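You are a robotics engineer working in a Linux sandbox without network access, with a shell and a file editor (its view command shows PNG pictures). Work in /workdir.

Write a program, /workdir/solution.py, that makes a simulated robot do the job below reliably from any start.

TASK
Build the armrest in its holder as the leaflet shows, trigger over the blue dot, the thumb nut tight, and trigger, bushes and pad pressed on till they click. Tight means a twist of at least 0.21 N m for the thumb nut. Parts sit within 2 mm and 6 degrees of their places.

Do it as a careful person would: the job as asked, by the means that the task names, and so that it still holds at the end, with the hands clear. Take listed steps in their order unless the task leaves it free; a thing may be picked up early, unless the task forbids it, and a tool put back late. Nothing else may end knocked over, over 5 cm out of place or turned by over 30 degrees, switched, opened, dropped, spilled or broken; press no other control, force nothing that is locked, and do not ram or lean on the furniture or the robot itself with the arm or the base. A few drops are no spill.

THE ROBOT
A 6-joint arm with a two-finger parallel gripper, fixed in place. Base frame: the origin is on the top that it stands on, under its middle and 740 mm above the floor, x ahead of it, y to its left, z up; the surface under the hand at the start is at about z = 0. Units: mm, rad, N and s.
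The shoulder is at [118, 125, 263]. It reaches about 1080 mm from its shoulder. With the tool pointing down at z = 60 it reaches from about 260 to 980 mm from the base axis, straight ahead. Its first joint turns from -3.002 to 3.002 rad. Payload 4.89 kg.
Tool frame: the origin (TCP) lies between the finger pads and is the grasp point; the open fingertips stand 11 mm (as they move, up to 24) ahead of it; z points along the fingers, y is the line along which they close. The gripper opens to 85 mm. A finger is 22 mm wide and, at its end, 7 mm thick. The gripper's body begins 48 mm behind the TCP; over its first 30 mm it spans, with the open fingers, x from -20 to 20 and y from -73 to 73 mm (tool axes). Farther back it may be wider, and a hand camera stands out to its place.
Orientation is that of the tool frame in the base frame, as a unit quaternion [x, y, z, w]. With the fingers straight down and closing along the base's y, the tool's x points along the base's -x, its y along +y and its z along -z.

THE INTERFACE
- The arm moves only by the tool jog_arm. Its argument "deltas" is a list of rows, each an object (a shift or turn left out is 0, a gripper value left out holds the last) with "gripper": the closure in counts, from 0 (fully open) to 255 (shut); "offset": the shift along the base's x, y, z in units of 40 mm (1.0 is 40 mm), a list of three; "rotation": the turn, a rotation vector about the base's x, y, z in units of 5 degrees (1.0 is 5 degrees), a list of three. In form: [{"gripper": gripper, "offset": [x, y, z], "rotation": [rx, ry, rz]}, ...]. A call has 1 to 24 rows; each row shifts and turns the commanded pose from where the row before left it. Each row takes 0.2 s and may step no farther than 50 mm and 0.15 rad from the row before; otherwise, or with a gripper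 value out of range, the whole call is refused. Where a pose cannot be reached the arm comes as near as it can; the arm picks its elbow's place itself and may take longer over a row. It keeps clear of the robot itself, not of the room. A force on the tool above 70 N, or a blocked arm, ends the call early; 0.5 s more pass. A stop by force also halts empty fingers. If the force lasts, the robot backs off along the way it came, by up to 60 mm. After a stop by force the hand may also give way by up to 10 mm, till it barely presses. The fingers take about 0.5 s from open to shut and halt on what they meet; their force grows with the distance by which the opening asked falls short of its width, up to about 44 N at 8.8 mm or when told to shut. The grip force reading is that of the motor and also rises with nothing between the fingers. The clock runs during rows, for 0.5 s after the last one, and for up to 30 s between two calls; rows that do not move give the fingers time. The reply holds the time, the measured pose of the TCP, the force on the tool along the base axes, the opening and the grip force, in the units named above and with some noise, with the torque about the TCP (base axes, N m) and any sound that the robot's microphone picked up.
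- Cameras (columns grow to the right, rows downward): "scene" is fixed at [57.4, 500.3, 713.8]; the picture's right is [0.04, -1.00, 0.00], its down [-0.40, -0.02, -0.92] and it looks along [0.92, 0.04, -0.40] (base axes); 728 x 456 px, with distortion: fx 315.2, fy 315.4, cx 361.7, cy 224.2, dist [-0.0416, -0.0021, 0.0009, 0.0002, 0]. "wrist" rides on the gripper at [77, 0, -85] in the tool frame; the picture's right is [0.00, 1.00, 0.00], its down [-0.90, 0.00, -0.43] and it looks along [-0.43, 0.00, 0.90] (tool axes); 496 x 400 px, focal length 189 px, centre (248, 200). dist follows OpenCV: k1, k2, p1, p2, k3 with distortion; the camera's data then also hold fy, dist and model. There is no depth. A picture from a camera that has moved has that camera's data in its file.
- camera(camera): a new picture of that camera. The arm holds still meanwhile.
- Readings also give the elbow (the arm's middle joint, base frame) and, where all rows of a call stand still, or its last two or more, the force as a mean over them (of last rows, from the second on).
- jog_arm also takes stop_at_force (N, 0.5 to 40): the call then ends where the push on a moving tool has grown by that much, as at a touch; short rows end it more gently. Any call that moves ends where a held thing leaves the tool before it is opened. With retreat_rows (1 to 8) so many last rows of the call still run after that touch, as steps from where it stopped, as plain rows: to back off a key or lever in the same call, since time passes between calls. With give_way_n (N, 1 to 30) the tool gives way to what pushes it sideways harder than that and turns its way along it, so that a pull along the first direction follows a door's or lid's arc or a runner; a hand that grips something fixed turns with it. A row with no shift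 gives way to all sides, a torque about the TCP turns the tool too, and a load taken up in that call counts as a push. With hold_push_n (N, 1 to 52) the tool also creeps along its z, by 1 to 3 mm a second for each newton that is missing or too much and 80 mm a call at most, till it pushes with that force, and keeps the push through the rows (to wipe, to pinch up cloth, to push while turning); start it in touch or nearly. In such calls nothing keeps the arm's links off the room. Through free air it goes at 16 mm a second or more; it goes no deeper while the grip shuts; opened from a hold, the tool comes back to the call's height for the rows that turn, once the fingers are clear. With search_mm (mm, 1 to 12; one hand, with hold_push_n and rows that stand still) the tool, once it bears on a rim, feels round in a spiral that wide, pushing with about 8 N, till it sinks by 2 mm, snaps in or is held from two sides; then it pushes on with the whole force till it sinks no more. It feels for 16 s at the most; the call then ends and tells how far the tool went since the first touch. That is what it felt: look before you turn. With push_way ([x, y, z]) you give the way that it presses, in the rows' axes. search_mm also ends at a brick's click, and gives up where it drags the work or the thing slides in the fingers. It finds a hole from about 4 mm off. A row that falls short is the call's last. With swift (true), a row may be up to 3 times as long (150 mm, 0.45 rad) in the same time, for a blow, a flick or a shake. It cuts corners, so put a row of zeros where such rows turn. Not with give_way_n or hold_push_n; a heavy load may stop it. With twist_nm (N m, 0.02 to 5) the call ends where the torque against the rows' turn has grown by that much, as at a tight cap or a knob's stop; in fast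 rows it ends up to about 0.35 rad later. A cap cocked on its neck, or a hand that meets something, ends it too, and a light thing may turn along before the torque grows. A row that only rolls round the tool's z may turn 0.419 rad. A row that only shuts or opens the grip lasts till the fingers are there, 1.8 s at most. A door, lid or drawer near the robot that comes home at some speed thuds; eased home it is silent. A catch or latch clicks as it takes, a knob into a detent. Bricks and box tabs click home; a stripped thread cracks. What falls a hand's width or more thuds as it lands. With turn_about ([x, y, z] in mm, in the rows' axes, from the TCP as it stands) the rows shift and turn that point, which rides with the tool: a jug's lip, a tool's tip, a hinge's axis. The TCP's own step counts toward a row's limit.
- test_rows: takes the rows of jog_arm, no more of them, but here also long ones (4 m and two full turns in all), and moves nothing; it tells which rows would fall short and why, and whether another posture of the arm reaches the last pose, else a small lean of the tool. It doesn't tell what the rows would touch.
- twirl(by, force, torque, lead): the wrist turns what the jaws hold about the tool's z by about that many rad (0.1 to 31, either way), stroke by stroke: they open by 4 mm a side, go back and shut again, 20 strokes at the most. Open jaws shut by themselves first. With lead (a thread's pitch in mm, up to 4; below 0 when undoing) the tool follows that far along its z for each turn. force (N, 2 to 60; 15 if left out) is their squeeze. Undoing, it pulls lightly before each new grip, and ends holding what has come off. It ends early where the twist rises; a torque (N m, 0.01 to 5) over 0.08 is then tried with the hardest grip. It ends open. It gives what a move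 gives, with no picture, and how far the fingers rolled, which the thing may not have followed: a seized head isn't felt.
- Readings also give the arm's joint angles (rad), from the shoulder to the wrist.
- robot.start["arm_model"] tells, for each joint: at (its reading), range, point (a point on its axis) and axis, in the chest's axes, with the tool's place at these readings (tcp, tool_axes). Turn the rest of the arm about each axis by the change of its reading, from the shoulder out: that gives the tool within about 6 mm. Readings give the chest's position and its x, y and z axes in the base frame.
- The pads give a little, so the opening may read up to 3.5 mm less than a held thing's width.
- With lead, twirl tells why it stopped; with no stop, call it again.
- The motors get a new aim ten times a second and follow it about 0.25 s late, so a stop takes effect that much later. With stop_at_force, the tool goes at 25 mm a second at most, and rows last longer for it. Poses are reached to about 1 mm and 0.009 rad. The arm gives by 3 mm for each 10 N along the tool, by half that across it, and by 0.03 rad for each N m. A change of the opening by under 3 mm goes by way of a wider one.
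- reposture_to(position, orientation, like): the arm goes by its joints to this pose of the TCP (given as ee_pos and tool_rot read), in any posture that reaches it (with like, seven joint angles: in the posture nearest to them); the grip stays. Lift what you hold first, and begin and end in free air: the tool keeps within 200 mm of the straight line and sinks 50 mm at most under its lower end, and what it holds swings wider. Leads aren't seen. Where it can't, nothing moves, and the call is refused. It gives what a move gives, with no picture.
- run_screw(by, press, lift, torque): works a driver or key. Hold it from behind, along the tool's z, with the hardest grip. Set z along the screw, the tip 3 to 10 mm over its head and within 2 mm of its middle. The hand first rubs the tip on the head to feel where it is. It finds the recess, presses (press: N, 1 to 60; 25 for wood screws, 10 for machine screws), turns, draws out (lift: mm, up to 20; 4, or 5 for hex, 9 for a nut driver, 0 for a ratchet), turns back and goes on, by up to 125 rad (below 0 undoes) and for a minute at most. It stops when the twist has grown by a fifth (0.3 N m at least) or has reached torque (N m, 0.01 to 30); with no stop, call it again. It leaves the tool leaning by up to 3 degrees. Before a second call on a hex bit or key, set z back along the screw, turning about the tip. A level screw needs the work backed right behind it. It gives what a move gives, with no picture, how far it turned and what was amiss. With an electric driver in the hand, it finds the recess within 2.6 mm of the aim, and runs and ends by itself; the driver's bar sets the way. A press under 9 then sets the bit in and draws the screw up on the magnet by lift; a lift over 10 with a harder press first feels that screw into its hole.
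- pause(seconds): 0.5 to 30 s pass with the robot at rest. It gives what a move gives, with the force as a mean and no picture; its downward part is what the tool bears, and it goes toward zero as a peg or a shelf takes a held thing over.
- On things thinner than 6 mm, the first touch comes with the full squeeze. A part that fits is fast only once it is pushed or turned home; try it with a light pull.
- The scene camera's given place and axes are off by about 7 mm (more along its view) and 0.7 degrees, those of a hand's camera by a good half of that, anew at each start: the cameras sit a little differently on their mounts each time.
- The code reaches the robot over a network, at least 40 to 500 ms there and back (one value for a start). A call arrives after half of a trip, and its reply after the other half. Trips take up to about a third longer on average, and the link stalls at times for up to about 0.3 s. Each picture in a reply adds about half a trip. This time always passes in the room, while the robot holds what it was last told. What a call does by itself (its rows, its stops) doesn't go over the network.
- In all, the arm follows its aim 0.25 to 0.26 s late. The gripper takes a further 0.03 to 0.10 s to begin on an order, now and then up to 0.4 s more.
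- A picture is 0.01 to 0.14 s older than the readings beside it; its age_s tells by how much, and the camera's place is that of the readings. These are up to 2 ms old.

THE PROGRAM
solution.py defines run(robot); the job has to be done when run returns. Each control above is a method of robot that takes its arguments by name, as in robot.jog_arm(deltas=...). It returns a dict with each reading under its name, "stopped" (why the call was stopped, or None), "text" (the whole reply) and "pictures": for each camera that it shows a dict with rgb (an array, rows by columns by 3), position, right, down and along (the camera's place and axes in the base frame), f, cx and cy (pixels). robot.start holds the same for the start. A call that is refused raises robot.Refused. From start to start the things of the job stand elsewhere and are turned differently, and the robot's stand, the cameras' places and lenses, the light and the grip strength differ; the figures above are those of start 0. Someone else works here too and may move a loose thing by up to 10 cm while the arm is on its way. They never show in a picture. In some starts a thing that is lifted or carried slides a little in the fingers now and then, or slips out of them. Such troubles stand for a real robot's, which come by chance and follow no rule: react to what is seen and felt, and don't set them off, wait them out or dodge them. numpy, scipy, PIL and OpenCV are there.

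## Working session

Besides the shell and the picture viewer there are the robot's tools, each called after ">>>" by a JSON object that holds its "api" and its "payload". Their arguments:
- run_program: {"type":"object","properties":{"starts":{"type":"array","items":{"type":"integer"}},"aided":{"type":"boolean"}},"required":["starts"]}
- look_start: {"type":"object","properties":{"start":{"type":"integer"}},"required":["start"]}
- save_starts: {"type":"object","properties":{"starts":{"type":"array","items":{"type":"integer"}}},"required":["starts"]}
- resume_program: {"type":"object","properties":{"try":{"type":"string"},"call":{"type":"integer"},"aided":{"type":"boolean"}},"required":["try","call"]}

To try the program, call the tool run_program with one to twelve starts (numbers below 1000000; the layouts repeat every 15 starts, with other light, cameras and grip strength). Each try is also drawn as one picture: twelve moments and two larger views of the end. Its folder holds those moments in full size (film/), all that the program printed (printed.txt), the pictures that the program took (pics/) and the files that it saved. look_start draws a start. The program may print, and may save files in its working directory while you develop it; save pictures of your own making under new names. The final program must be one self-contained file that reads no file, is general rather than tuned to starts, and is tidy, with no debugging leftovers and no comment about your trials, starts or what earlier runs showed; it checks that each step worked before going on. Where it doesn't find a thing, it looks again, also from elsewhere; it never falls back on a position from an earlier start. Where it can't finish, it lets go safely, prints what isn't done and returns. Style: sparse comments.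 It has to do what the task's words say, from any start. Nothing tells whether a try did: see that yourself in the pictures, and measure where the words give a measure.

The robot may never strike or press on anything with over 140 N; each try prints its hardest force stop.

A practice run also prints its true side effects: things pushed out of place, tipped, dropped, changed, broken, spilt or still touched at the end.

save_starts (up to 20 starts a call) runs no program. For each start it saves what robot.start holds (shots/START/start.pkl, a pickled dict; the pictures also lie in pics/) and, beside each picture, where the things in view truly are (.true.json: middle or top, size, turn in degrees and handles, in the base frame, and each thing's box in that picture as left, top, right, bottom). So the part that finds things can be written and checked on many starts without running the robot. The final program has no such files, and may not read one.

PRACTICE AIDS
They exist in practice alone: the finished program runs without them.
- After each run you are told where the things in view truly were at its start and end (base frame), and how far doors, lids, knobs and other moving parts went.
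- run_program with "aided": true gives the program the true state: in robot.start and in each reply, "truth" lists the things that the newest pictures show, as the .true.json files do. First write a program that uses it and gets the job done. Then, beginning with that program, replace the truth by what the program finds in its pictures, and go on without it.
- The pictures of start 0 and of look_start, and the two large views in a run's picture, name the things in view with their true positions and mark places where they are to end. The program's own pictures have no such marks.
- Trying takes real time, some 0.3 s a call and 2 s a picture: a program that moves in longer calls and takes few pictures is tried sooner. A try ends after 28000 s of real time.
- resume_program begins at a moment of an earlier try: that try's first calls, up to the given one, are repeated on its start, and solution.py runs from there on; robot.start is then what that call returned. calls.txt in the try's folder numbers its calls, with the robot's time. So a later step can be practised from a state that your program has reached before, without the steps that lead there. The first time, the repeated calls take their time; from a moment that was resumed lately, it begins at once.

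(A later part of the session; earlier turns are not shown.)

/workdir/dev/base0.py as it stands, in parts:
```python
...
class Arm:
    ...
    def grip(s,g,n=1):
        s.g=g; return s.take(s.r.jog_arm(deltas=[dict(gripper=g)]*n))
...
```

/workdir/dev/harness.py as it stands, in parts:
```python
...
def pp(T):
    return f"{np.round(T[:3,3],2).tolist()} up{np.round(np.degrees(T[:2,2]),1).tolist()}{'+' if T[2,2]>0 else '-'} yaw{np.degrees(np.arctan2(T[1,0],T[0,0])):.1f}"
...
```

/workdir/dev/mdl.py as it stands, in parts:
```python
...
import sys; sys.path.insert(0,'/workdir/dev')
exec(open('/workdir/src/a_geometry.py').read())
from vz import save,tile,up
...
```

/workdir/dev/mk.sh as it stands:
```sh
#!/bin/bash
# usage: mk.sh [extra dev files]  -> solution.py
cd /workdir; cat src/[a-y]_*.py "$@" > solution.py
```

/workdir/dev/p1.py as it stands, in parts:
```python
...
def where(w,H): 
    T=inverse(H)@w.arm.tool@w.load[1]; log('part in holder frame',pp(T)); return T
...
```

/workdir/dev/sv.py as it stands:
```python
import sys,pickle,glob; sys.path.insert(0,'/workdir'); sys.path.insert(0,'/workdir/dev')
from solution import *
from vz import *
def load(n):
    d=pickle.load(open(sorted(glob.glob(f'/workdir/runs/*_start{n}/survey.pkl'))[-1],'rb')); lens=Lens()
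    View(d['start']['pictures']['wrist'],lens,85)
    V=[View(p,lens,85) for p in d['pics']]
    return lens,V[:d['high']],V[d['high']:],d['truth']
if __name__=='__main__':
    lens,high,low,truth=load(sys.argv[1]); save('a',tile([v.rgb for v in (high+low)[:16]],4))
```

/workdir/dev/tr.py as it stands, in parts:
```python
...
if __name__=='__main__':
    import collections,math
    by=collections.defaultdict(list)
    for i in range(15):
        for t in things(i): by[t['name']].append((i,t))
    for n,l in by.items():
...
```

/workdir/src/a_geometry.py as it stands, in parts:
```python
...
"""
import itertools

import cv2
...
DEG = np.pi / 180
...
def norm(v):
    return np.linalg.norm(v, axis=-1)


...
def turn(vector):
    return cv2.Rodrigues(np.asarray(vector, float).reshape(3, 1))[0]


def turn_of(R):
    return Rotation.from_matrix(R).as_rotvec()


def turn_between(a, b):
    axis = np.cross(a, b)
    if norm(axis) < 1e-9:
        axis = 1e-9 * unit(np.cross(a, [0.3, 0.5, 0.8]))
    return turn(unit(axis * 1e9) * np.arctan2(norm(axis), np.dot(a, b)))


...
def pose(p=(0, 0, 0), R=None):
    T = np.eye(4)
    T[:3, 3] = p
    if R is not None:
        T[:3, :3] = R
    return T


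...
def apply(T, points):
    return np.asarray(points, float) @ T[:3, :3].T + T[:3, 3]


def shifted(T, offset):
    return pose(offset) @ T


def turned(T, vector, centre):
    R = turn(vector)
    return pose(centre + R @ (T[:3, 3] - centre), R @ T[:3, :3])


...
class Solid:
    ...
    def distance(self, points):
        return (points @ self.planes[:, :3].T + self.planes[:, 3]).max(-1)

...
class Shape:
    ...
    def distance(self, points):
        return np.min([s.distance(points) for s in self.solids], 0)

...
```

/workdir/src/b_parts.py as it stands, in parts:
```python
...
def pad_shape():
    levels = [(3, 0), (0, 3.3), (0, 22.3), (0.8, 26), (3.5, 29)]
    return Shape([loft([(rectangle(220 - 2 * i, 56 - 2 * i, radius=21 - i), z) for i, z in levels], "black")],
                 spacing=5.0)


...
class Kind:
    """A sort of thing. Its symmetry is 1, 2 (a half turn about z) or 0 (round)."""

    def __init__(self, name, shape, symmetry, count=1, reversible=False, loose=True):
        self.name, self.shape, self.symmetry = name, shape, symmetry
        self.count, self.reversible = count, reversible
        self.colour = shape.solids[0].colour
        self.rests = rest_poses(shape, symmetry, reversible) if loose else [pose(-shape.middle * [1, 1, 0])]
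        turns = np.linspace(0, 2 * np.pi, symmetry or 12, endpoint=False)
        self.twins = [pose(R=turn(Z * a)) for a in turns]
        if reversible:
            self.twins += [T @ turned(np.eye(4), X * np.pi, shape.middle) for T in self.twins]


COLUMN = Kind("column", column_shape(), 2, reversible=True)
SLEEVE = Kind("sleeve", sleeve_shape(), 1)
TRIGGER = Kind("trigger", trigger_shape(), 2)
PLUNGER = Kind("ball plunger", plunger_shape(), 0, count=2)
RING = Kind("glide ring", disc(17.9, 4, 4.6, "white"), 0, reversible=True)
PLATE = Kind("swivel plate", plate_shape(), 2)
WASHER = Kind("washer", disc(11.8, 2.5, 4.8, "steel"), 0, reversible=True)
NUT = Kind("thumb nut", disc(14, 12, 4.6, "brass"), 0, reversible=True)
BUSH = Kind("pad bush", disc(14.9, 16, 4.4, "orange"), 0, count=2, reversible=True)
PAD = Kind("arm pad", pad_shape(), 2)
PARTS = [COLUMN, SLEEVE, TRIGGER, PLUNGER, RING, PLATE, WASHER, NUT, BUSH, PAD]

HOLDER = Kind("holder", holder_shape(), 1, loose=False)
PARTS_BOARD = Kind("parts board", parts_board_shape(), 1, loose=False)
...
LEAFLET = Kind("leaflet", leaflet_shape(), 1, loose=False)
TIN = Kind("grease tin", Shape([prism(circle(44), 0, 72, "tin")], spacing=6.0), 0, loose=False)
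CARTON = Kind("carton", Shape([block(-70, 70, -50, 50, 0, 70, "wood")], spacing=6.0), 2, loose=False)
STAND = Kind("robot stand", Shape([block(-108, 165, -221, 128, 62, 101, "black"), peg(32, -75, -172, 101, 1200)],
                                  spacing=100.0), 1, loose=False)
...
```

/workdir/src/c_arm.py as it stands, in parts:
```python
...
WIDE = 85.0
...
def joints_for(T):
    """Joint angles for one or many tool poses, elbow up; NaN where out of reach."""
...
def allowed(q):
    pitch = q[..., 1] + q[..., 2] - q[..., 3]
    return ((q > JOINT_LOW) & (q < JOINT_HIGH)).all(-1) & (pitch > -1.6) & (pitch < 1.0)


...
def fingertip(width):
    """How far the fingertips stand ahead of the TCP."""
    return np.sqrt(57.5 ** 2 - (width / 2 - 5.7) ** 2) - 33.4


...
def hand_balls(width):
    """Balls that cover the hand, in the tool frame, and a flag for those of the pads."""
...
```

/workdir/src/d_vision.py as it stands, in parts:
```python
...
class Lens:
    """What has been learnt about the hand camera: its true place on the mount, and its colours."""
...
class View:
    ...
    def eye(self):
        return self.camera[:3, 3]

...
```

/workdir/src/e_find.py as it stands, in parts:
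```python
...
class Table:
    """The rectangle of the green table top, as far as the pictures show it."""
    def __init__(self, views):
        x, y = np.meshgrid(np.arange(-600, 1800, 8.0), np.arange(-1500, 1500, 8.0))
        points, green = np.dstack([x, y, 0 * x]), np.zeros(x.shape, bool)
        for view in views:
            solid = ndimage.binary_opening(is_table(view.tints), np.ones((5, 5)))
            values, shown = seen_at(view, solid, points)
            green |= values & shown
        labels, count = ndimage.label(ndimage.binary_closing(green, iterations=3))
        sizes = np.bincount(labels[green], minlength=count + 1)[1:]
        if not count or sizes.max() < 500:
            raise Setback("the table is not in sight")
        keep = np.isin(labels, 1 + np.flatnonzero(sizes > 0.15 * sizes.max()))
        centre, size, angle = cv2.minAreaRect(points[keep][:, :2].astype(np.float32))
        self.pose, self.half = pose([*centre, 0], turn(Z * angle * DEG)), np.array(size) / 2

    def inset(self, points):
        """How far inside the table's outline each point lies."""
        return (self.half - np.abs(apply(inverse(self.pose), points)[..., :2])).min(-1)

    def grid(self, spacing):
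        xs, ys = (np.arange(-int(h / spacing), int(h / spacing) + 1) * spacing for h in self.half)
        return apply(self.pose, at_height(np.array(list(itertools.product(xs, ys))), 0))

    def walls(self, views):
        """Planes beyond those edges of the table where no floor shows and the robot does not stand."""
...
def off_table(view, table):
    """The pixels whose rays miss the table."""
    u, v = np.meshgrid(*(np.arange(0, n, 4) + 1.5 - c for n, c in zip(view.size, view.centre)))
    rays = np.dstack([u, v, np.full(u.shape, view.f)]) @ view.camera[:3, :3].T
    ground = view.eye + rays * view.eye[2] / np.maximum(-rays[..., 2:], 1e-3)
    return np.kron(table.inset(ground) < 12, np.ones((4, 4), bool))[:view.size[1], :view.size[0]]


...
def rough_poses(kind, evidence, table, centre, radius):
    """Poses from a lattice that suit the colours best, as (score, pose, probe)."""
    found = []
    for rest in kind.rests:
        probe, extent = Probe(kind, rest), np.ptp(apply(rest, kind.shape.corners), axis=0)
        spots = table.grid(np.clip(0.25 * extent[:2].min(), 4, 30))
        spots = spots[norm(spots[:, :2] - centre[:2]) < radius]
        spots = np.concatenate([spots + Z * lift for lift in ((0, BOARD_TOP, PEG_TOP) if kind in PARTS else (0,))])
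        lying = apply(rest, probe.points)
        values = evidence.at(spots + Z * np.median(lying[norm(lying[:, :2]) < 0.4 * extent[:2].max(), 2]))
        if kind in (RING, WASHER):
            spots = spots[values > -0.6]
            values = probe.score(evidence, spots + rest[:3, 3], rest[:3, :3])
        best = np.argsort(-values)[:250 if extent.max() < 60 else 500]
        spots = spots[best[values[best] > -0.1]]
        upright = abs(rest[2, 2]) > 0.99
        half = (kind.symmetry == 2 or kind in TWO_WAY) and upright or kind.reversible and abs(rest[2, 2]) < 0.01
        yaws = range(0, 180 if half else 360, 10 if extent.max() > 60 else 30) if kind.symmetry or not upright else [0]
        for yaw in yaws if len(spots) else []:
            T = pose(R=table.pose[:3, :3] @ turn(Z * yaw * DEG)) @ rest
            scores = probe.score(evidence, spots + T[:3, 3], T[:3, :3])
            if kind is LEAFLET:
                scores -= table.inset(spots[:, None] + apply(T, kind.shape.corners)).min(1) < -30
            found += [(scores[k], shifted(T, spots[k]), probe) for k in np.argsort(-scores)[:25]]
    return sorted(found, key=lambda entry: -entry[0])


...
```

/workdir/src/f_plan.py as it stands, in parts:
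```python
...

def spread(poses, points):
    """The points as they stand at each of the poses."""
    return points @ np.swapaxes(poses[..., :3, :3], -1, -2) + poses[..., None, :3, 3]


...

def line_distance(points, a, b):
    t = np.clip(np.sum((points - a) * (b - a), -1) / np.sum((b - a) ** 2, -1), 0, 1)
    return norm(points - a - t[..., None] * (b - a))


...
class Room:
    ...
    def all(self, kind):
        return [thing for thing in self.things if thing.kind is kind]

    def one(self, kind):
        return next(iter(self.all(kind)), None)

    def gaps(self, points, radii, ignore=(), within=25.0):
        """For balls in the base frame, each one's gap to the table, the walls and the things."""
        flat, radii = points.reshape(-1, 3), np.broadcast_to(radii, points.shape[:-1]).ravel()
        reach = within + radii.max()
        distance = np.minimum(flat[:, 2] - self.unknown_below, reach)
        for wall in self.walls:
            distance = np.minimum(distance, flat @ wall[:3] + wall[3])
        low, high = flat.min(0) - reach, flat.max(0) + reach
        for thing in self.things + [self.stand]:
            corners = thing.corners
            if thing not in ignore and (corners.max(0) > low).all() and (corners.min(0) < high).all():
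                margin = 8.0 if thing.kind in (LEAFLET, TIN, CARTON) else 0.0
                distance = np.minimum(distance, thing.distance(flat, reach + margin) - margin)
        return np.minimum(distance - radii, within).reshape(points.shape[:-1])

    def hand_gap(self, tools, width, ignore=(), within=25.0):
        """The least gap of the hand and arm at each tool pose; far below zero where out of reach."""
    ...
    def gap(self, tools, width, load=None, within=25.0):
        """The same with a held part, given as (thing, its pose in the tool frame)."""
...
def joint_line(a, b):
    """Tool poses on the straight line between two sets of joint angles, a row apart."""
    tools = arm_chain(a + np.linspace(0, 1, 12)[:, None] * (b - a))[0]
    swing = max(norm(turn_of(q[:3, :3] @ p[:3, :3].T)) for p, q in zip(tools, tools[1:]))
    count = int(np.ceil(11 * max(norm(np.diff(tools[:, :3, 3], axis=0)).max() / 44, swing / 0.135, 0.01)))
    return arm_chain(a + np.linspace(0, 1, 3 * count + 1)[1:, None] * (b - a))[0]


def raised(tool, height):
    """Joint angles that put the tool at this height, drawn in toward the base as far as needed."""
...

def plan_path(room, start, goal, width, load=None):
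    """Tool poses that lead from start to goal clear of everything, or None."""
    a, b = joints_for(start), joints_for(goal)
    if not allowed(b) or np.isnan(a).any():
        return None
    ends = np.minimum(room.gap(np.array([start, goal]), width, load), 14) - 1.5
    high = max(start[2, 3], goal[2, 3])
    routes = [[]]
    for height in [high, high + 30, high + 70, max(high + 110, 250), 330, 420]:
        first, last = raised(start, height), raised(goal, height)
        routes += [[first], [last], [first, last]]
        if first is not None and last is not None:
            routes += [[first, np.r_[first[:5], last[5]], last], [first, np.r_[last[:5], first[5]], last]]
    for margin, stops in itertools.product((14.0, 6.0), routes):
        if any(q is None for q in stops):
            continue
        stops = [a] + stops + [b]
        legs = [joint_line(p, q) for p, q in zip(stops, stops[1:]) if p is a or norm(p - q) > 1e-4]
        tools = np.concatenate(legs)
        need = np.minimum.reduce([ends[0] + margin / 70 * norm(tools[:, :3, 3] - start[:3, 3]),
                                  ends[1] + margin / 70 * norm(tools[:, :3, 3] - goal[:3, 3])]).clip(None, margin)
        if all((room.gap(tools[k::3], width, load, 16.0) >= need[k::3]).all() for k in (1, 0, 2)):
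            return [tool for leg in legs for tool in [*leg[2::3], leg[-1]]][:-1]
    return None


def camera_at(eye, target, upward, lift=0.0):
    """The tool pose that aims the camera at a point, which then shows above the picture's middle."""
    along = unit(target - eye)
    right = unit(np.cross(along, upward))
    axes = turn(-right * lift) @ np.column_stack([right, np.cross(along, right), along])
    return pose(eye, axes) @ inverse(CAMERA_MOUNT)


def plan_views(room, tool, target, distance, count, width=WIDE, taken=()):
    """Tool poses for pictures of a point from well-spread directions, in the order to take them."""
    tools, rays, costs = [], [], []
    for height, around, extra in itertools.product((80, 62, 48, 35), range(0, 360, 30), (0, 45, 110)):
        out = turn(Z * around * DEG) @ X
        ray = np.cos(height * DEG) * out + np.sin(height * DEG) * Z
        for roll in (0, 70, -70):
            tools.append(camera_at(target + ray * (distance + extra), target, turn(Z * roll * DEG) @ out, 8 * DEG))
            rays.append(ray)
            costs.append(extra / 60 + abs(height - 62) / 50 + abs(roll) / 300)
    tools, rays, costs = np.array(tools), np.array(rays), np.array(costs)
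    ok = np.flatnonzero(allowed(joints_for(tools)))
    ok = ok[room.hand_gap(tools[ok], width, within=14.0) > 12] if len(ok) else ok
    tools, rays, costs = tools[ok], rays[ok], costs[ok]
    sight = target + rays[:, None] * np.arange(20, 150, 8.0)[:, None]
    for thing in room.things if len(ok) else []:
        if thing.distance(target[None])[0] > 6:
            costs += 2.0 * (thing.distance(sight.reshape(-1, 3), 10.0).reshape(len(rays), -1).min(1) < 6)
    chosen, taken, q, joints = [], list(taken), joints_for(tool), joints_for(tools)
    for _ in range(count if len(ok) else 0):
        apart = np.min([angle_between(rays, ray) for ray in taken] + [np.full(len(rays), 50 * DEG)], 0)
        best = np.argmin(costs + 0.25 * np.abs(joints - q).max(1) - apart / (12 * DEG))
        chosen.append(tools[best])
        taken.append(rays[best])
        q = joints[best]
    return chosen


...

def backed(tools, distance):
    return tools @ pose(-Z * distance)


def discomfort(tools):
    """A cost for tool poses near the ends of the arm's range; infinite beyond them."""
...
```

View /workdir/v/a.png

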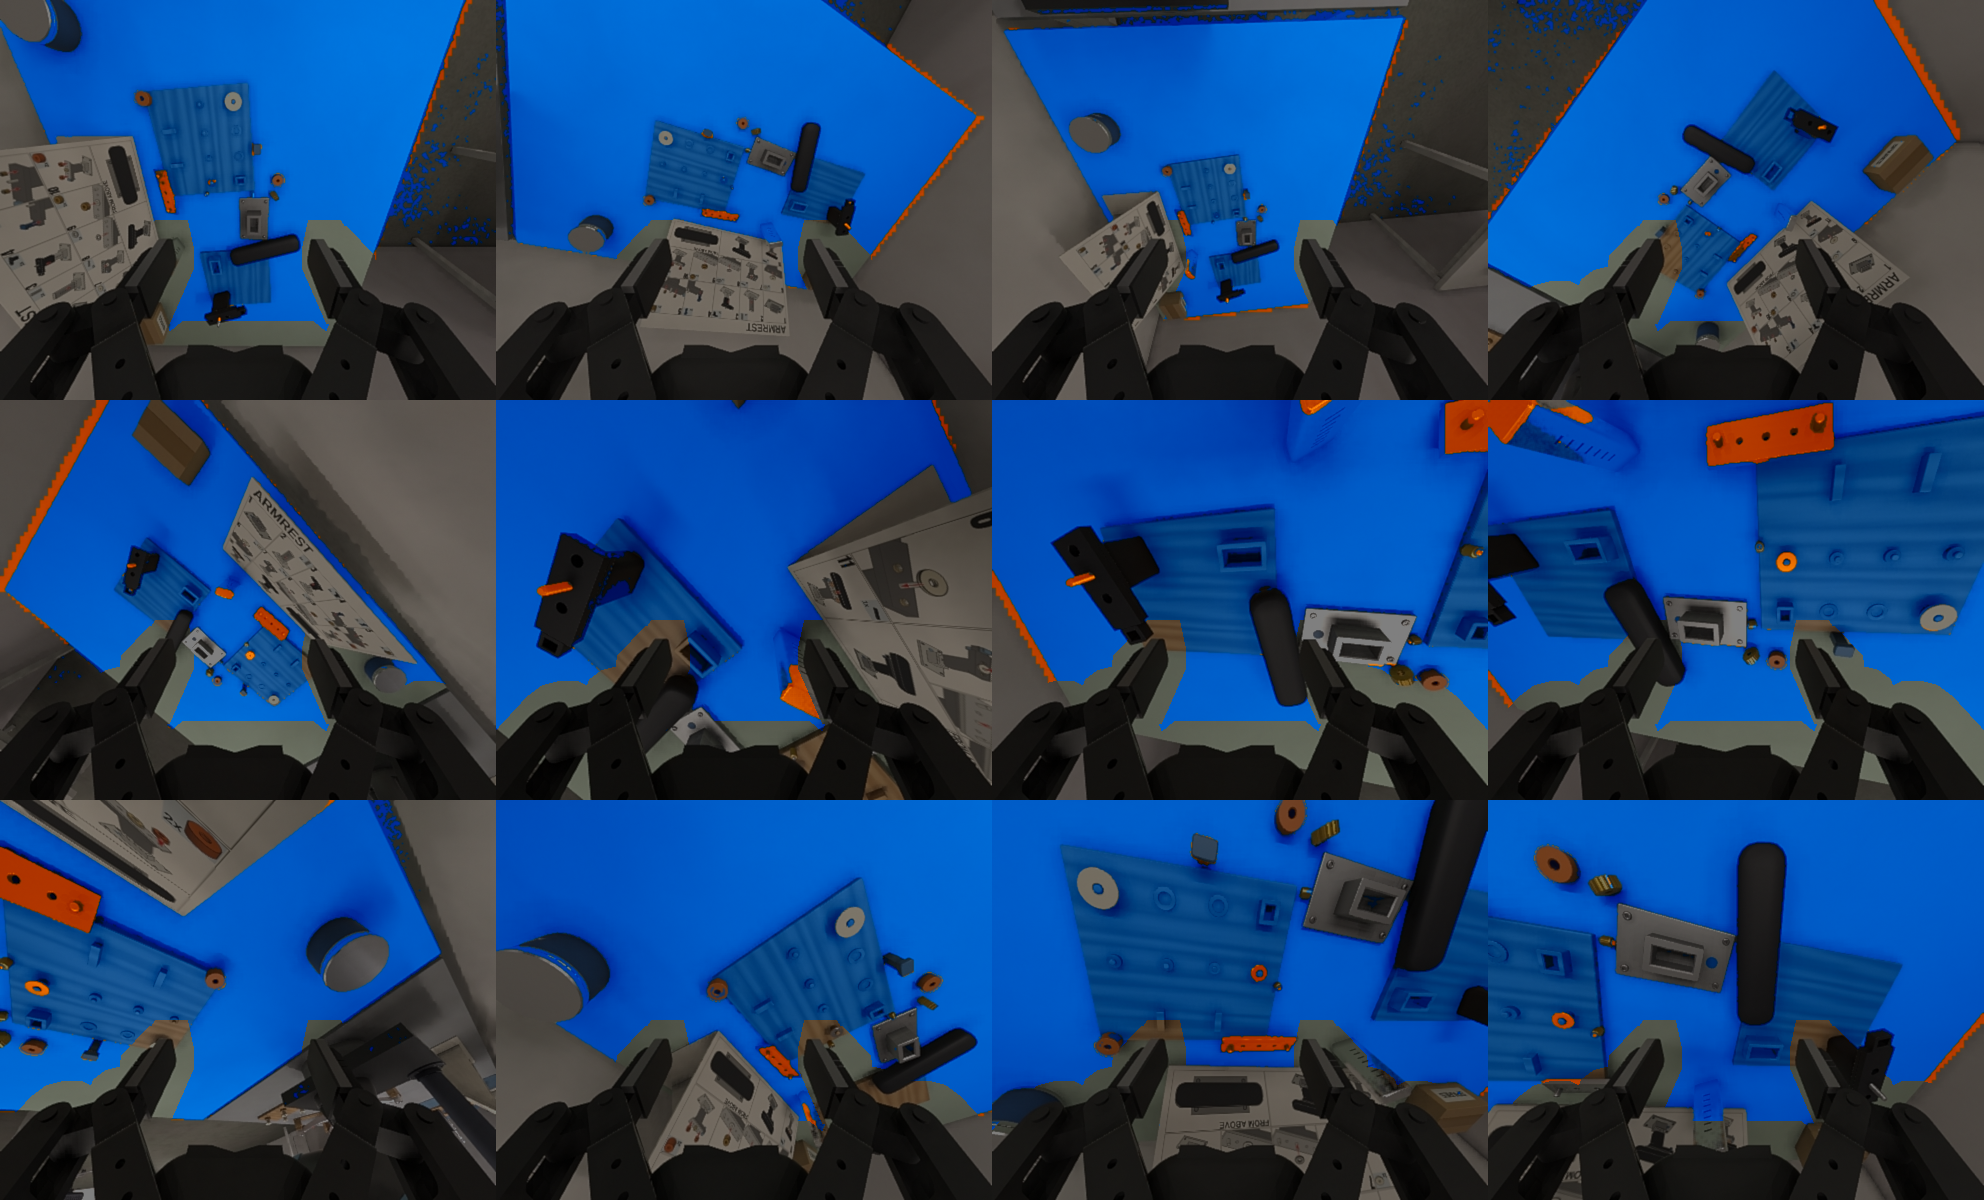

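```bash
cd /workdir && python3 - <<'E'
s=open('src/e_find.py').read()
s=s.replace('''points, green = np.dstack([x, y, 0 * x]), np.zeros(x.shape, bool)''','''points, votes = np.dstack([x, y, 0 * x]), np.zeros(x.shape)''')
s=s.replace('''            green |= values & shown
''','''            votes += shown * (values - 0.45)
        green = ndimage.binary_opening(votes > 0, iterations=2)
''')
s=s.replace("table.inset(ground) < 12","table.inset(ground) < 22")
s=s.replace('''        spots = spots[norm(spots[:, :2] - centre[:2]) < radius]
''','''        spots = spots[(norm(spots[:, :2] - centre[:2]) < radius) & ((norm(spots) < 1300) | (kind not in PARTS))]
''')
open('src/e_find.py','w').write(s)
E
dev/mk.sh dev/harness.py dev/p1.py; cd dev; python3 - <<'E'
from s6 import *
for n in range(15,30):
    lens,high,low,truth=load(n); t=Table(high); d=pickle.load(open(sorted(glob.glob(f'/workdir/runs/*_start{n}/survey.pkl'))[-1],'rb'))
    first=[View(d['start']['pictures']['wrist'],lens,85),View(d['start']['pictures']['scene'],Lens(),None)]
    t1=Table(first+high[:1])
    with np.printoptions(precision=1,suppress=True): print(n,pp(t.pose)[:20],(2*t.half).round(),t.walls(high).tolist().__repr__()[:0],t.walls(high).ravel(),'| first',(2*t1.half).round(),t1.walls(first+high[:1]).ravel(), d['start']['ee_pos'])
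E
```

```text
15 [823.96, 99.38, 0.0] [1338.  924.]  [  -1.    -0.    -0.  1509.    -0.     1.     0.   386.7] | first [ 896. 1288.] [   0.    1.    0.  363.   -1.    0.    0. 1463.] [458.5, -106.2, 291.1]
16 [804.0, 52.0, 0.0] u [ 896. 1288.]  [   0.    1.    0.  411.   -1.    0.    0. 1463.] | first [1296.  888.] [  -1.   -0.   -0. 1471.   -0.   -1.   -0.  507.    0.    1.    0.  411.] [362.6, -245.4, 358.1]
17 [808.0, 104.0, 0.0]  [1312.  904.]  [  -1.   -0.   -0. 1479.    0.    1.    0.  363.] | first [ 933. 1300.] [  0.    1.    0.  387.9] [429.5, 442.1, 331.8]
18 [564.0, 76.0, 0.0] u [1318.  922.]  [  -0.7   -0.7   -0.  1126.6    0.7    0.7    0.   221.5   -0.7    0.7
    0.   821.1] | first [1312.  911.] [  0.7   0.7   0.  210.2  -0.7   0.7   0.  826.8] [517.1, -323.0, 350.4]
19 [712.0, -428.0, 0.0] [ 894. 1301.]  [   0.7    0.7    0.   261.1   -0.7    0.7    0.  1471.6] | first [ 894. 1290.] [   0.7    0.7    0.   266.7   -0.7    0.7    0.  1460.3] [454.0, -277.9, 345.5]
20 [346.73, -342.01, 0. [ 902. 1306.]  [  -1.    -0.    -0.   809.4    0.    -1.    -0.   323.1   -0.     1.
    0.  1013.3] | first [ 920. 1296.] [  -1.   -0.   -0.  823.   -0.   -1.   -0.  323.    0.    1.    0. 1003.] [181.4, -583.8, 319.5]
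21 [820.28, 155.1, 0.0] [1312.  911.]  [  -1.    -0.    -0.  1493.4   -0.     1.     0.   326.4] | first [1286.  911.] [  -1.    -0.    -0.  1492.4   -0.     1.     0.   338.1] [509.0, -0.1, 312.0]
22 [512.0, -296.0, 0.0] [ 904. 1296.]  [   0.    1.    0.  763.   -1.    0.    0. 1175.] | first [ 912. 1296.] [   0.    1.    0.  755.   -1.    0.    0. 1183.] [590.5, -9.8, 339.7]
23 [560.0, 80.0, 0.0] u [1295.  911.]  [  -0.7   -0.7   -0.  1115.3    0.7    0.7    0.   210.2   -0.7    0.7
    0.   809.8] | first [1290.  892.] [  -0.7   -0.7   -0.  1114.4    0.7    0.7    0.   206.1   -0.7    0.7
    0.   811.3] [371.2, 262.6, 346.0]
24 [808.0, 8.0, 0.0] up [ 904. 1312.]  [   0.    1.    0.  459.   -1.    0.    0. 1479.] | first [ 936. 1208.] [   0.    1.    0.  499.   -1.    0.    0. 1455.] [550.7, 238.7, 259.4]
25 [811.74, 2.28, 0.0]  [ 921. 1330.]  [  -0.    -1.    -0.   486.1    0.     1.     0.   465.3   -1.     0.
    0.  1491.6] | first [1288.  928.] [  -1.   -0.   -0. 1479.    0.    1.    0.  467.] [387.6, -402.6, 274.0]
26 [336.0, -332.0, 0.0] [1328.  928.]  [  -0.   -1.   -0.  347.    0.    1.    0. 1011.   -1.    0.    0.  815.] | first [1304.  904.] [ -0.  -1.  -0. 339.   0.   1.   0. 995.  -1.   0.   0. 823.] [478.5, -254.2, 333.2]
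27 [808.0, 152.0, 0.0]  [ 920. 1312.]  [   0.    1.    0.  323.   -1.    0.    0. 1479.] | first [ 904. 1264.] [   0.    1.    0.  315.   -1.    0.    0. 1447.] [532.4, 99.6, 276.3]
28 [864.0, 200.0, 0.0]  [1328.  920.]  [  -1.   -0.   -0. 1543.    0.    1.    0.  275.] | first [1308.  936.] [ -0.    1.    0.  296.1] [416.2, 476.4, 353.0]
29 [808.0, 0.0, 0.0] up [ 904. 1296.]  [   0.    1.    0.  467.   -1.    0.    0. 1471.] | first [ 912. 1224.] [   0.    1.    0.  475.   -1.    0.    0. 1527.] [540.7, -99.4, 309.8]
```

```bash
cd /workdir && ls runs | tr '\n' ' '; grep -h "twirl" runs/01[5-9]*/log.txt | cut -c1-520 | head -8; grep -h -i "search_mm" runs/0*/log.txt | cut -c1-600 | head -6; grep -h -i "snap" runs/0*/log.txt | cut -c1-300 | head -3
```

```text
002_start0 003_start0 004_start0 005_start5 005_start7 006_start12 007_start7 008_start7 009_start7 010_start7 011_start7 012_start7 013_start7 014_start7 015_start7 016_start7 017_start7 018_start7 019_start7 020_start15 020_start16 020_start17 020_start18 020_start19 020_start20 020_start21 020_start22 021_start23 021_start24 021_start25 021_start26 021_start27 021_start28 021_start29 #323 twirl  {'by': 12, 'force': 15, 'torque': 0.3, 'lead': 1.25} -> t500.5 p[509.3, -239.0, 188.6] F[0.3, 0.2, -0.1] w41.1 gf0.1  | mean force: [-0.01, 0.0, -0.06] | fingers rolled: 12.008 | strokes: 5
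#324 twirl  {'by': 31, 'force': 15, 'torque': 0.3, 'lead': 1.25} -> t568.9 p[510.8, -240.5, 185.6] F[0.4, 0.2, 0.5] w41.1 gf0.0  | mean force: [-0.12, 0.01, 0.01] | fingers rolled: 18.85 | strokes: 7
#325 twirl  {'by': 12, 'force': 15, 'torque': 0.3, 'lead': 1.25} -> t466.2 p[419.6, -281.7, 187.7] F[-0.3, -0.3, 0.7] w0.0 gf17.2 STOP the jaws are shut, and hold nothing | mean force: [0.0, 0.26, -0.07] | fingers rolled: 0.0 | strokes: 0 | stopped: the jaws are shut, and hold nothing
#31  4r d=[0.0, 0.0, 0.0] g255 {'hold_push_n': 15, 'search_mm': 4} -> t64.3 p[512.6, -240.2, 128.5] F[-5.3, 0.2, 7.4] w20.9 gf20.5  mean force: [0.03, 0.0, 5.94] | joints allow a turn about the tool's z of: [3.665, -2.269] | the tool went since the first touch: [1.8, -0.1, -1.3]
#155  2r d=[0.0, 0.0, 0.0] g255 {'hold_push_n': 8, 'search_mm': 3} -> t232.1 p[478.8, -240.3, 168.2] F[2.8, 0.1, 6.2] w12.2 gf20.8  | mean force: [-0.03, 0.55, 7.57] | the tool went since the first touch: [-2.2, -0.1, 0.0]
#160  2r d=[0.0, 0.0, 0.0] g255 {'hold_push_n': 8, 'search_mm': 3} -> t241.2 p[480.9, -240.3, 168.4] F[-0.3, 1.2, 1.2] w12.2 gf20.8 STOP stopped in row 2: it sank and bears again, or is held from two sides;  | mean force: [-0.72, 0.55, 6.02] | the tool went since the first touch: [-1.4, 0.8, -5.9]
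#165  2r d=[0.0, 0.0, 0.0] g255 {'hold_push_n': 8, 'search_mm': 3} -> t262.6 p[481.8, -239.7, 168.4] F[-3.1, -0.5, 8.3] w11.8 gf20.3  | mean force: [-1.05, 0.95, 7.51] | the tool went since the first touch: [0.4, 2.9, -5.2]
#170  2r d=[0.0, 0.0, 0.0] g255 {'hold_push_n': 8, 'search_mm': 3} -> t284.3 p[482.6, -240.3, 168.6] F[-4.7, 1.1, 8.3] w11.8 gf20.8  | mean force: [-0.84, 0.52, 7.6] | the tool went since the first touch: [1.7, -0.8, 0.4]
#153  2r d=[0.0, 0.0, 0.0] g255 {'hold_push_n': 8, 'search_mm': 3} -> t223.1 p[481.0, -238.3, 168.2] F[1.0, -0.6, 0.0] w12.2 gf20.5 STOP stopped in row 2: it sank and bears again, or is held from two sides;  | mean force: [-0.7, 0.16, 7.32] | the tool went since the first touch: [-2.3, 0.7, -6.3]
#100  11r d=[0.0, 0.0, -55.0] g255 {'stop_at_force': 4} -> t151.2 p[591.4, -239.9, 167.6] F[0.0, -0.6, -2.7] w23.8 gf20.5 STOP stopped in row 11: the force on the tool changed by as much as was asked; the commanded pose now lies on the row's line, as far along as the tool got heard: snap
#107  3r d=[0.0, 0.0, -1.0] g255  -> t158.9 p[590.6, -239.3, 167.8] F[0.0, 0.7, 2.2] w24.2 gf21.0  mean force: [0.89, 0.27, 3.37] | heard: snap
```

```bash
cd /workdir && for d in runs/00[7-9]* runs/01[0-3]*; do [ -f $d/log.txt ] && grep -h "g255" $d/log.txt | sed -E 's/.*F\[([^]]*)\] w([0-9.]*).*/\2 \1/' ; done | awk '{w=int($1+0.5); z[w]+=$4; n[w]++; v[w]=v[w]" "$4} END{for(k in n) print k, n[k], v[k]}' | cut -c1-260
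```

```text
12 132  0.4 0.3 -0.9 1.2 -0.9 -0.2 0.1 -0.5 0.0 -0.3 0.7 3.3 4.0 6.5 0.9 -0.5 -0.4 0.3 0.4 -0.3 0.6 -0.7 0.5 -0.7 0.0 0.0 -0.5 -0.8 0.2 -0.5 0.5 0.1 -0.4 -0.2 -0.2 -0.1 -0.4 -0.3 0.5 1.0 0.0 0.5 -0.8 -1.0 0.0 -0.1 -0.6 0.1 -0.2 -0.9 -0.8 -0.5 0.9 -0.4 -0.6 0.5
21 28  0.8 -0.5 -2.1 -1.0 -2.1 -2.2 -2.2 -2.1 -2.1 -2.4 -2.4 7.4 1.2 -1.1 -1.9 -1.8 -1.6 -2.3 -2.0 -1.3 -1.4 -1.2 -1.0 2.7 5.5 6.8 10.1 14.6
24 37  1.2 0.3 -0.6 1.4 0.6 -0.5 -1.2 -0.6 -0.2 -0.3 -2.7 2.5 5.0 7.1 10.8 12.5 14.5 18.4 22.8 25.0 26.3 8.2 0.5 0.1 -0.6 -0.7 0.8 1.8 2.4 2.2 6.4 8.5 19.7 31.1 38.0 49.3 3.6
44 16  -0.4 0.0 -2.7 -1.9 -0.6 -1.3 -1.8 -2.2 -1.1 -1.8 0.0 6.7 8.1 10.2 14.8 2.9
```

```bash
cd /workdir && python3 - <<'E'
s=open('src/f_plan.py').read()
a=s.index('def spread'); b=s.index('def backed')
head='''

# ---------------------------------------------------------------- planning paths and views

'''
body=s[a:b]
body=body.replace('''def line_distance(points, a, b):''','''def backed(tools, distance):
    return tools @ pose(-Z * distance)


def line_distance(points, a, b):''')
body=body.replace('''    def one(self, kind):
        return next(iter(self.all(kind)), None)
''','''    def one(self, kind):
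        return next(iter(self.all(kind)), None)

    def loose(self, kinds=PARTS):
        return [thing for thing in self.things if thing.kind in kinds and not thing.built_in]
''')
body=body.replace("margin = 8.0 if thing.kind in (LEAFLET, TIN, CARTON) else 0.0","margin = 8.0 if thing.kind in BYSTANDERS else 0.0")
a=body.index('def plan_path'); b=body.index('def camera_at')
body=body[:a]+'''def routes_between(start, goal):
    """Lists of joint angles to pass through, the simplest first."""
    yield []
    high = max(start[2, 3], goal[2, 3])
    for out, back in [(0, 0), (90, 0), (0, 90), (90, 90)]:
        ends = backed(start, out), backed(goal, back)
        before, after = [joints_for(ends[0])] * bool(out), [joints_for(ends[1])] * bool(back)
        for height in [high, high + 30, high + 70, max(high + 110, 250), 330, 420]:
            first, last = raised(ends[0], height), raised(ends[1], height)
            ways = [[first], [last], [first, last]]
            if first is not None and last is not None:
                ways += [[first, np.r_[first[:5], last[5]], last], [first, np.r_[last[:5], first[5]], last]]
            for way in ways:
                if all(q is not None and allowed(q) for q in before + way + after):
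                    yield before + way + after


def plan_path(room, start, goal, width, load=None):
    """Tool poses that lead from start to goal clear of everything, or None."""
    a, b = joints_for(start), joints_for(goal)
    if not allowed(b) or np.isnan(a).any():
        return None
    ends = np.minimum(room.gap(np.array([start, goal]), width, load), 14) - 1.5
    for margin in (14.0, 6.0, 2.0):
        for route in routes_between(start, goal):
            stops = [a] + route + [b]
            legs = [joint_line(p, q) for p, q in zip(stops, stops[1:]) if p is a or norm(p - q) > 1e-4]
            tools = np.concatenate(legs)
            need = np.minimum(ends[0] + margin / 70 * norm(tools[:, :3, 3] - start[:3, 3]),
                              ends[1] + margin / 70 * norm(tools[:, :3, 3] - goal[:3, 3])).clip(None, margin)
            if all((room.gap(tools[k::3], width, load, 16.0) >= need[k::3]).all() for k in (1, 0, 2)):
                return [tool for leg in legs for tool in [*leg[2::3], leg[-1]]][:-1]
    return None


'''+body[b:]
body=body.replace("range(0, 360, 30), (0, 45, 110))","range(0, 360, 30), (0, 45, 110, 200))")
open('src/f_plan.py','w').write(head+body.rstrip()+'\n')

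open('src/g_grips.py','w').write('''

# ---------------------------------------------------------------- planning grips

class Grip:
    """A way to hold a part. The fingers lean from straight down about their closing line, reach past the
    point by depth and may stand aside of it. An exact grip is good enough to build the part in."""

    def __init__(self, kind, point, closing, width, lean, depth, aside, cost, exact):
        approach = turn(closing * lean * DEG) @ -Z
        axes = np.column_stack([np.cross(closing, approach), closing, approach])
        self.pose = pose(point + approach * (depth - fingertip(width)) + aside * axes[:, 0], axes)
        self.kind, self.point, self.width, self.cost, self.exact = kind, np.array(point), width, cost, exact

    def clears(self, width, distances):
        centres, radii, _ = hand_balls(width)
        points = spread(np.array([backed(self.pose, distance) for distance in distances]), centres)
        return (self.kind.shape.distance(points.reshape(-1, 3)).reshape(points.shape[:2]) - radii).min() > 0.3

    @functools.cached_property
    def openings(self):
        """The openings with which the hand gets round the part itself, each with a cost."""
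        options = [(min(WIDE, self.width + spare), cost) for spare, cost in [(18, 0), (11, 0.5), (6, 2)]]
        fits = self.clears(self.width + 2, [0])
        return [(width, cost) for width, cost in options if fits and self.clears(width, [0, 10, 22, 35])]

    def squared(self, held):
        """The part's pose in the tool frame once the fingers have centred it."""
        point = apply(held, self.point)
        return shifted(turned(held, turn_of(turn_between(held[:3, :3] @ self.pose[:3, 1], Y)), point), -Y * point[1])


def grips_for(kind):
    """Points, depths and side steps come as {value: cost}."""

    def family(closing, width, points, depths, asides=None, limit=105, exact=-1, cost=0.0):
        options = itertools.product(points.items(), depths.items(), (asides or {0: 0}).items(),
                                    range(-limit, limit + 1, 15), (1, -1) if kind.symmetry == 1 else (1,))
        return [Grip(kind, [x, 0, z], side * closing, width, lean, depth, aside, cost + c1 + c2 + c3,
                     abs(lean) <= exact and abs(x) < 30 and not (aside and kind is NUT))
                for ((x, z), c1), (depth, c2), (aside, c3), lean, side in options]

    def along(xs, z, step):
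        return {(x, z): abs(x) / step for x in xs}

    edge = {0: 0, -5.5: 1, 5.5: 1}
    if kind is COLUMN:
        return [grip for closing, width, cost in [(Y, 21, 0), (X, 46, 0.2)] for grip in
                family(closing, width, {(0, 105): 0}, {15: 0, 6: 1.5}, None, 90, 60, cost)
                + family(closing, width, {(0, 85): 1, (0, 60): 1}, {6: 0, 2: 1}, None, 90, 60, cost)]
    if kind is SLEEVE:
        grips = family(Y, 44, along([-28, 0, 25, 50], 80, 40), {10: 0, 3: 1.5}, None, 180, 45)
        for closing, width in [(Y, 33.5), (X, 57.5)]:
            grips += family(closing, width, {(0, 25): 1, (0, 45): 0}, {8: 0, 0: 1}, None, 180, cost=3)
        for a in range(0, 180, 15):
            grips += family(turn(Z * a * DEG) @ Y, 8, {(0, 102): 0}, {6: 0}, None, 90, cost=4)
        return grips
    if kind is TRIGGER:
        return (family(Y, 24, {(0, 39): 0}, {3.5: 0, 1: 1.5}, edge, 180, 15)
                + family(X, 18, {(0, 39): 0}, {3.5: 0, 1: 1.5}, edge, 180, 15, 0.3)
                + family(Y, 16, {(0, 18): 0}, {3: 0, 0: 1}, edge, 180, cost=2)
                + family(X, 12, {(0, 18): 0}, {3: 0, 0: 1}, edge, 180, cost=2))
    if kind is PLUNGER:
        return family(Y, 12, {(0, 8): 0}, {3.5: 0, 1.5: 1.5}, {0: 0, -4: 0.7, 4: 0.7, -7.5: 1.5, 7.5: 1.5}, 105, 105)
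    if kind is RING:
        return family(Y, 36, {(0, 2): 0}, {3.5: 0, 1.2: 1.5, -1: 3}, edge, 45, 30)
    if kind is WASHER:
        return family(Y, 24, {(0, 1.25): 0}, {3: 0, 0.7: 1.5, -1.5: 3}, edge, 45, 30)
    if kind is NUT:
        return family(Y, 28, {(0, 6): 0}, {3.5: 0, 1: 1, -1.5: 2.5}, edge, 90, 0)
    if kind is BUSH:
        return family(Y, 30, {(0, 8): 0}, {4: 0, 1: 1, -2: 2.5}, edge, 90, 15)
    if kind is PLATE:
        return family(Y, 44, along([0, -15, 15, -35, 35, -55, 55], 3.5, 40), {2.5: 0, -0.5: 1.5, -3.5: 3}, None, 180, 30)
    return family(Y, 56, along([0, -25, 25, -50, 50, -75, 75], 14, 40), {9: 0, 3: 1, -3: 2.5}, None, 90, 15)


GRIPS = {kind: grips_for(kind) for kind in PARTS}
WEIGHTS = {COLUMN: 2.1, SLEEVE: 1.7, PLATE: 3.0, PAD: 1.5}


def discomfort(tools):
    """A cost for tool poses that lean or are near the ends of the arm's range; infinite beyond them."""
    q, lean = joints_for(tools), np.arccos(np.clip(-tools[..., 2, 2], -1, 1)) / (30 * DEG)
    cost = 3 * np.maximum(0, 0.45 - q[..., 2]) + np.maximum(0, np.abs(q[..., 5]) - 2.2) + 0.15 * np.abs(q[..., 5])
    return np.where(allowed(q), cost + lean + 0.3 * lean ** 2, np.inf)


def reach_costs(kind, grips, poses, rise):
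    """For each pose of a part and each grip: the discomfort, and a cost for the weight's leverage."""
    tools = poses[:, None] @ np.array([grip.pose for grip in grips])
    cost = np.maximum.reduce([discomfort(t) for t in (tools, shifted(tools, rise * Z), backed(tools, 35))])
    levers = spread(poses, kind.shape.middle - np.array([grip.point for grip in grips]))
    return cost + WEIGHTS.get(kind, 0.2) * np.abs(np.sum(np.cross(levers, Z) * tools[..., :3, 1], -1)) / 40


def crowding_costs(room, thing, grip, poses, costs, rise):
    """Adds a cost for what stands round the hand at each pose of the part; gives the opening to use too."""
    tools, total, opening = poses @ grip.pose, np.full(len(poses), np.inf), np.zeros(len(poses))
    live = np.flatnonzero(np.isfinite(costs))
    for lift in (0, rise / 3, rise):
        if len(live):
            live = live[room.hand_gap(shifted(tools[live], lift * Z), grip.width, [thing], 2.0) > 0.3]
    for width, extra in grip.openings if len(live) else []:
        some = live[total[live] > costs[live] + extra + 0.5]
        for back in (0, 10, 22, 35):
            if len(some):
                some = some[room.hand_gap(backed(tools[some], back), width, [thing], 2.0) > 0.3]
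        if len(some):
            cost = costs[some] + extra + 0.7 * (5 - room.hand_gap(shifted(tools[some], 5 * Z), width, [thing], 5.0))
            better = cost < total[some]
            total[some[better]], opening[some[better]] = cost[better], width
    return total, opening


Plan = collections.namedtuple("Plan", "cost grip start opening goal release")


def plan_move(room, thing, grips, goals, extra=0.0, rise=25.0):
    """The best way to take a part and bring it down at one of the goals, each with an extra cost; or None."""
    kind, T, goals = thing.kind, thing.pose, np.array(goals)
    if kind.symmetry == 0:
        T = T @ pose(R=turn(Z * np.arctan2(T[2, 1], T[2, 0])))
    starts = T @ kind.twins
    taking = reach_costs(kind, grips, starts, 25.0) + [grip.cost for grip in grips]
    giving = reach_costs(kind, grips, goals, rise) + np.reshape(extra, (-1, 1))
    bounds, best = taking.min(0) + giving.min(0), None
    for k in np.argsort(bounds):
        if not bounds[k] < (best.cost - 0.5 if best else np.inf):
            break
        take, openings = crowding_costs(room, thing, grips[k], starts, taking[:, k], 25.0)
        if take.min() + giving[:, k].min() < (best.cost if best else np.inf):
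            give, releases = crowding_costs(room, thing, grips[k], goals, giving[:, k], rise)
            rolls = [np.nan_to_num(joints_for(poses @ grips[k].pose)[:, 5]) for poses in (starts, goals)]
            total = take[:, None] + give + 0.1 * np.abs(rolls[0][:, None] - rolls[1])
            i, j = np.unravel_index(total.argmin(), total.shape)
            if total[i, j] < (best.cost if best else np.inf):
                best = Plan(total[i, j], grips[k], starts[i], openings[i], goals[j], releases[j])
    return best


def free_spots(room, thing, count=2):
    """Places on the table that are easy to reach and have room for a part and the hand round it."""
    spots = room.table.grid(30.0)
    clear = np.min([other.distance(spots + Z * z, 250.0) - 50 * (other.kind in (HOLDER, LEAFLET))
                    for other in room.things + [room.stand] if other is not thing for z in (8, 80)], 0)
    cost = (np.abs(norm(spots) - 620) / 100 + norm(spots - thing.middle) / 400
            + np.maximum(0, thing.shape.radius + 85 - clear) / 8
            + np.maximum(0, thing.shape.radius + 110 - room.table.inset(spots)) / 8)
    found = []
    for _ in range(count):
        found.append(spots[cost.argmin()])
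        cost[norm(spots - found[-1]) < 150] = np.inf
    return found


def resting_goals(room, thing, rests):
    goals = [shifted(pose(R=turn(Z * yaw * DEG)) @ rest, spot + Z * lift) for lift in (0.5, 3.0)
             for spot in free_spots(room, thing) for rest in rests for yaw in range(0, 360, 20)]
    return goals, np.repeat([0.0, 1.5], len(goals) // 2)


def plan_aside(room, thing):
    """A way to put a part down in the open: upright if that can be done, or else as nearly so as can be."""
    kind = thing.kind
    uprightness = [round(abs(rest[2, 2]) if kind.reversible else rest[2, 2]) for rest in kind.rests]
    for level in sorted(set(uprightness), reverse=True):
        rests = [rest for rest, value in zip(kind.rests, uprightness) if value == level]
        plan = plan_move(room, thing, GRIPS[kind], *resting_goals(room, thing, rests))
        if plan:
            return plan
    return None
''')
s=open('src/a_geometry.py').read()
s=s.replace("import itertools\n","import collections\nimport functools\nimport itertools\n")
open('src/a_geometry.py','w').write(s)
s=open('src/b_parts.py').read()
s=s.replace('''        turns = np.linspace(0, 2 * np.pi, symmetry or 12, endpoint=False)
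        self.twins = [pose(R=turn(Z * a)) for a in turns]
        if reversible:
            self.twins += [T @ turned(np.eye(4), X * np.pi, shape.middle) for T in self.twins]
''','''        turns = np.linspace(0, 2 * np.pi, symmetry or 24, endpoint=False)
        flips = [turned(np.eye(4), X * np.pi * k, shape.middle) for k in range(1 + reversible)]
        self.twins = np.array([pose(R=turn(Z * a)) @ flip for flip in flips for a in turns])
''')
s=s.replace('''STAND = Kind(''','''BYSTANDERS = [LEAFLET, TIN, CARTON]
STAND = Kind(''')
s=s.replace('PAD = Kind("arm pad", pad_shape(), 2)','PAD = Kind("arm pad", pad_shape(), 2, tumbles=False)')
s=s.replace("reversible=False, loose=True):","reversible=False, tumbles=True):").replace("if loose else","if tumbles else").replace("loose=False","tumbles=False")
open('src/b_parts.py','w').write(s)
E
git -C /workdir init -q 2>/dev/null; mv src/g_skills.py dev/old_skills.py; grep -n "tints" src/*.py
```

```text
src/d_vision.py:16:def relative_tints(rgb, free, lens):
src/d_vision.py:19:    tints = np.stack([green - (red + blue) / 2, red - blue, (red + green + blue) / 3], -1)
src/d_vision.py:20:    some = tints[::2, ::2][free[::2, ::2]]
src/d_vision.py:30:    return (tints - tint).astype(np.float32)
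src/d_vision.py:33:def colours_of(tints):
src/d_vision.py:35:    green, warm, bright = np.moveaxis(tints, -1, 0)
src/d_vision.py:56:        self.tints = relative_tints(self.smooth, self.hand == 0, lens)
src/d_vision.py:57:        self.colours = colours_of(self.tints)
src/e_find.py:5:def is_table(tints):
src/e_find.py:6:    green, warm, bright = np.moveaxis(tints, -1, 0)
src/e_find.py:25:            solid = ndimage.binary_opening(is_table(view.tints), np.ones((5, 5)))
src/e_find.py:53:            bright = np.concatenate([values[shown, 2] for values, shown in (seen_at(v, v.tints, strip) for v in views)])
```

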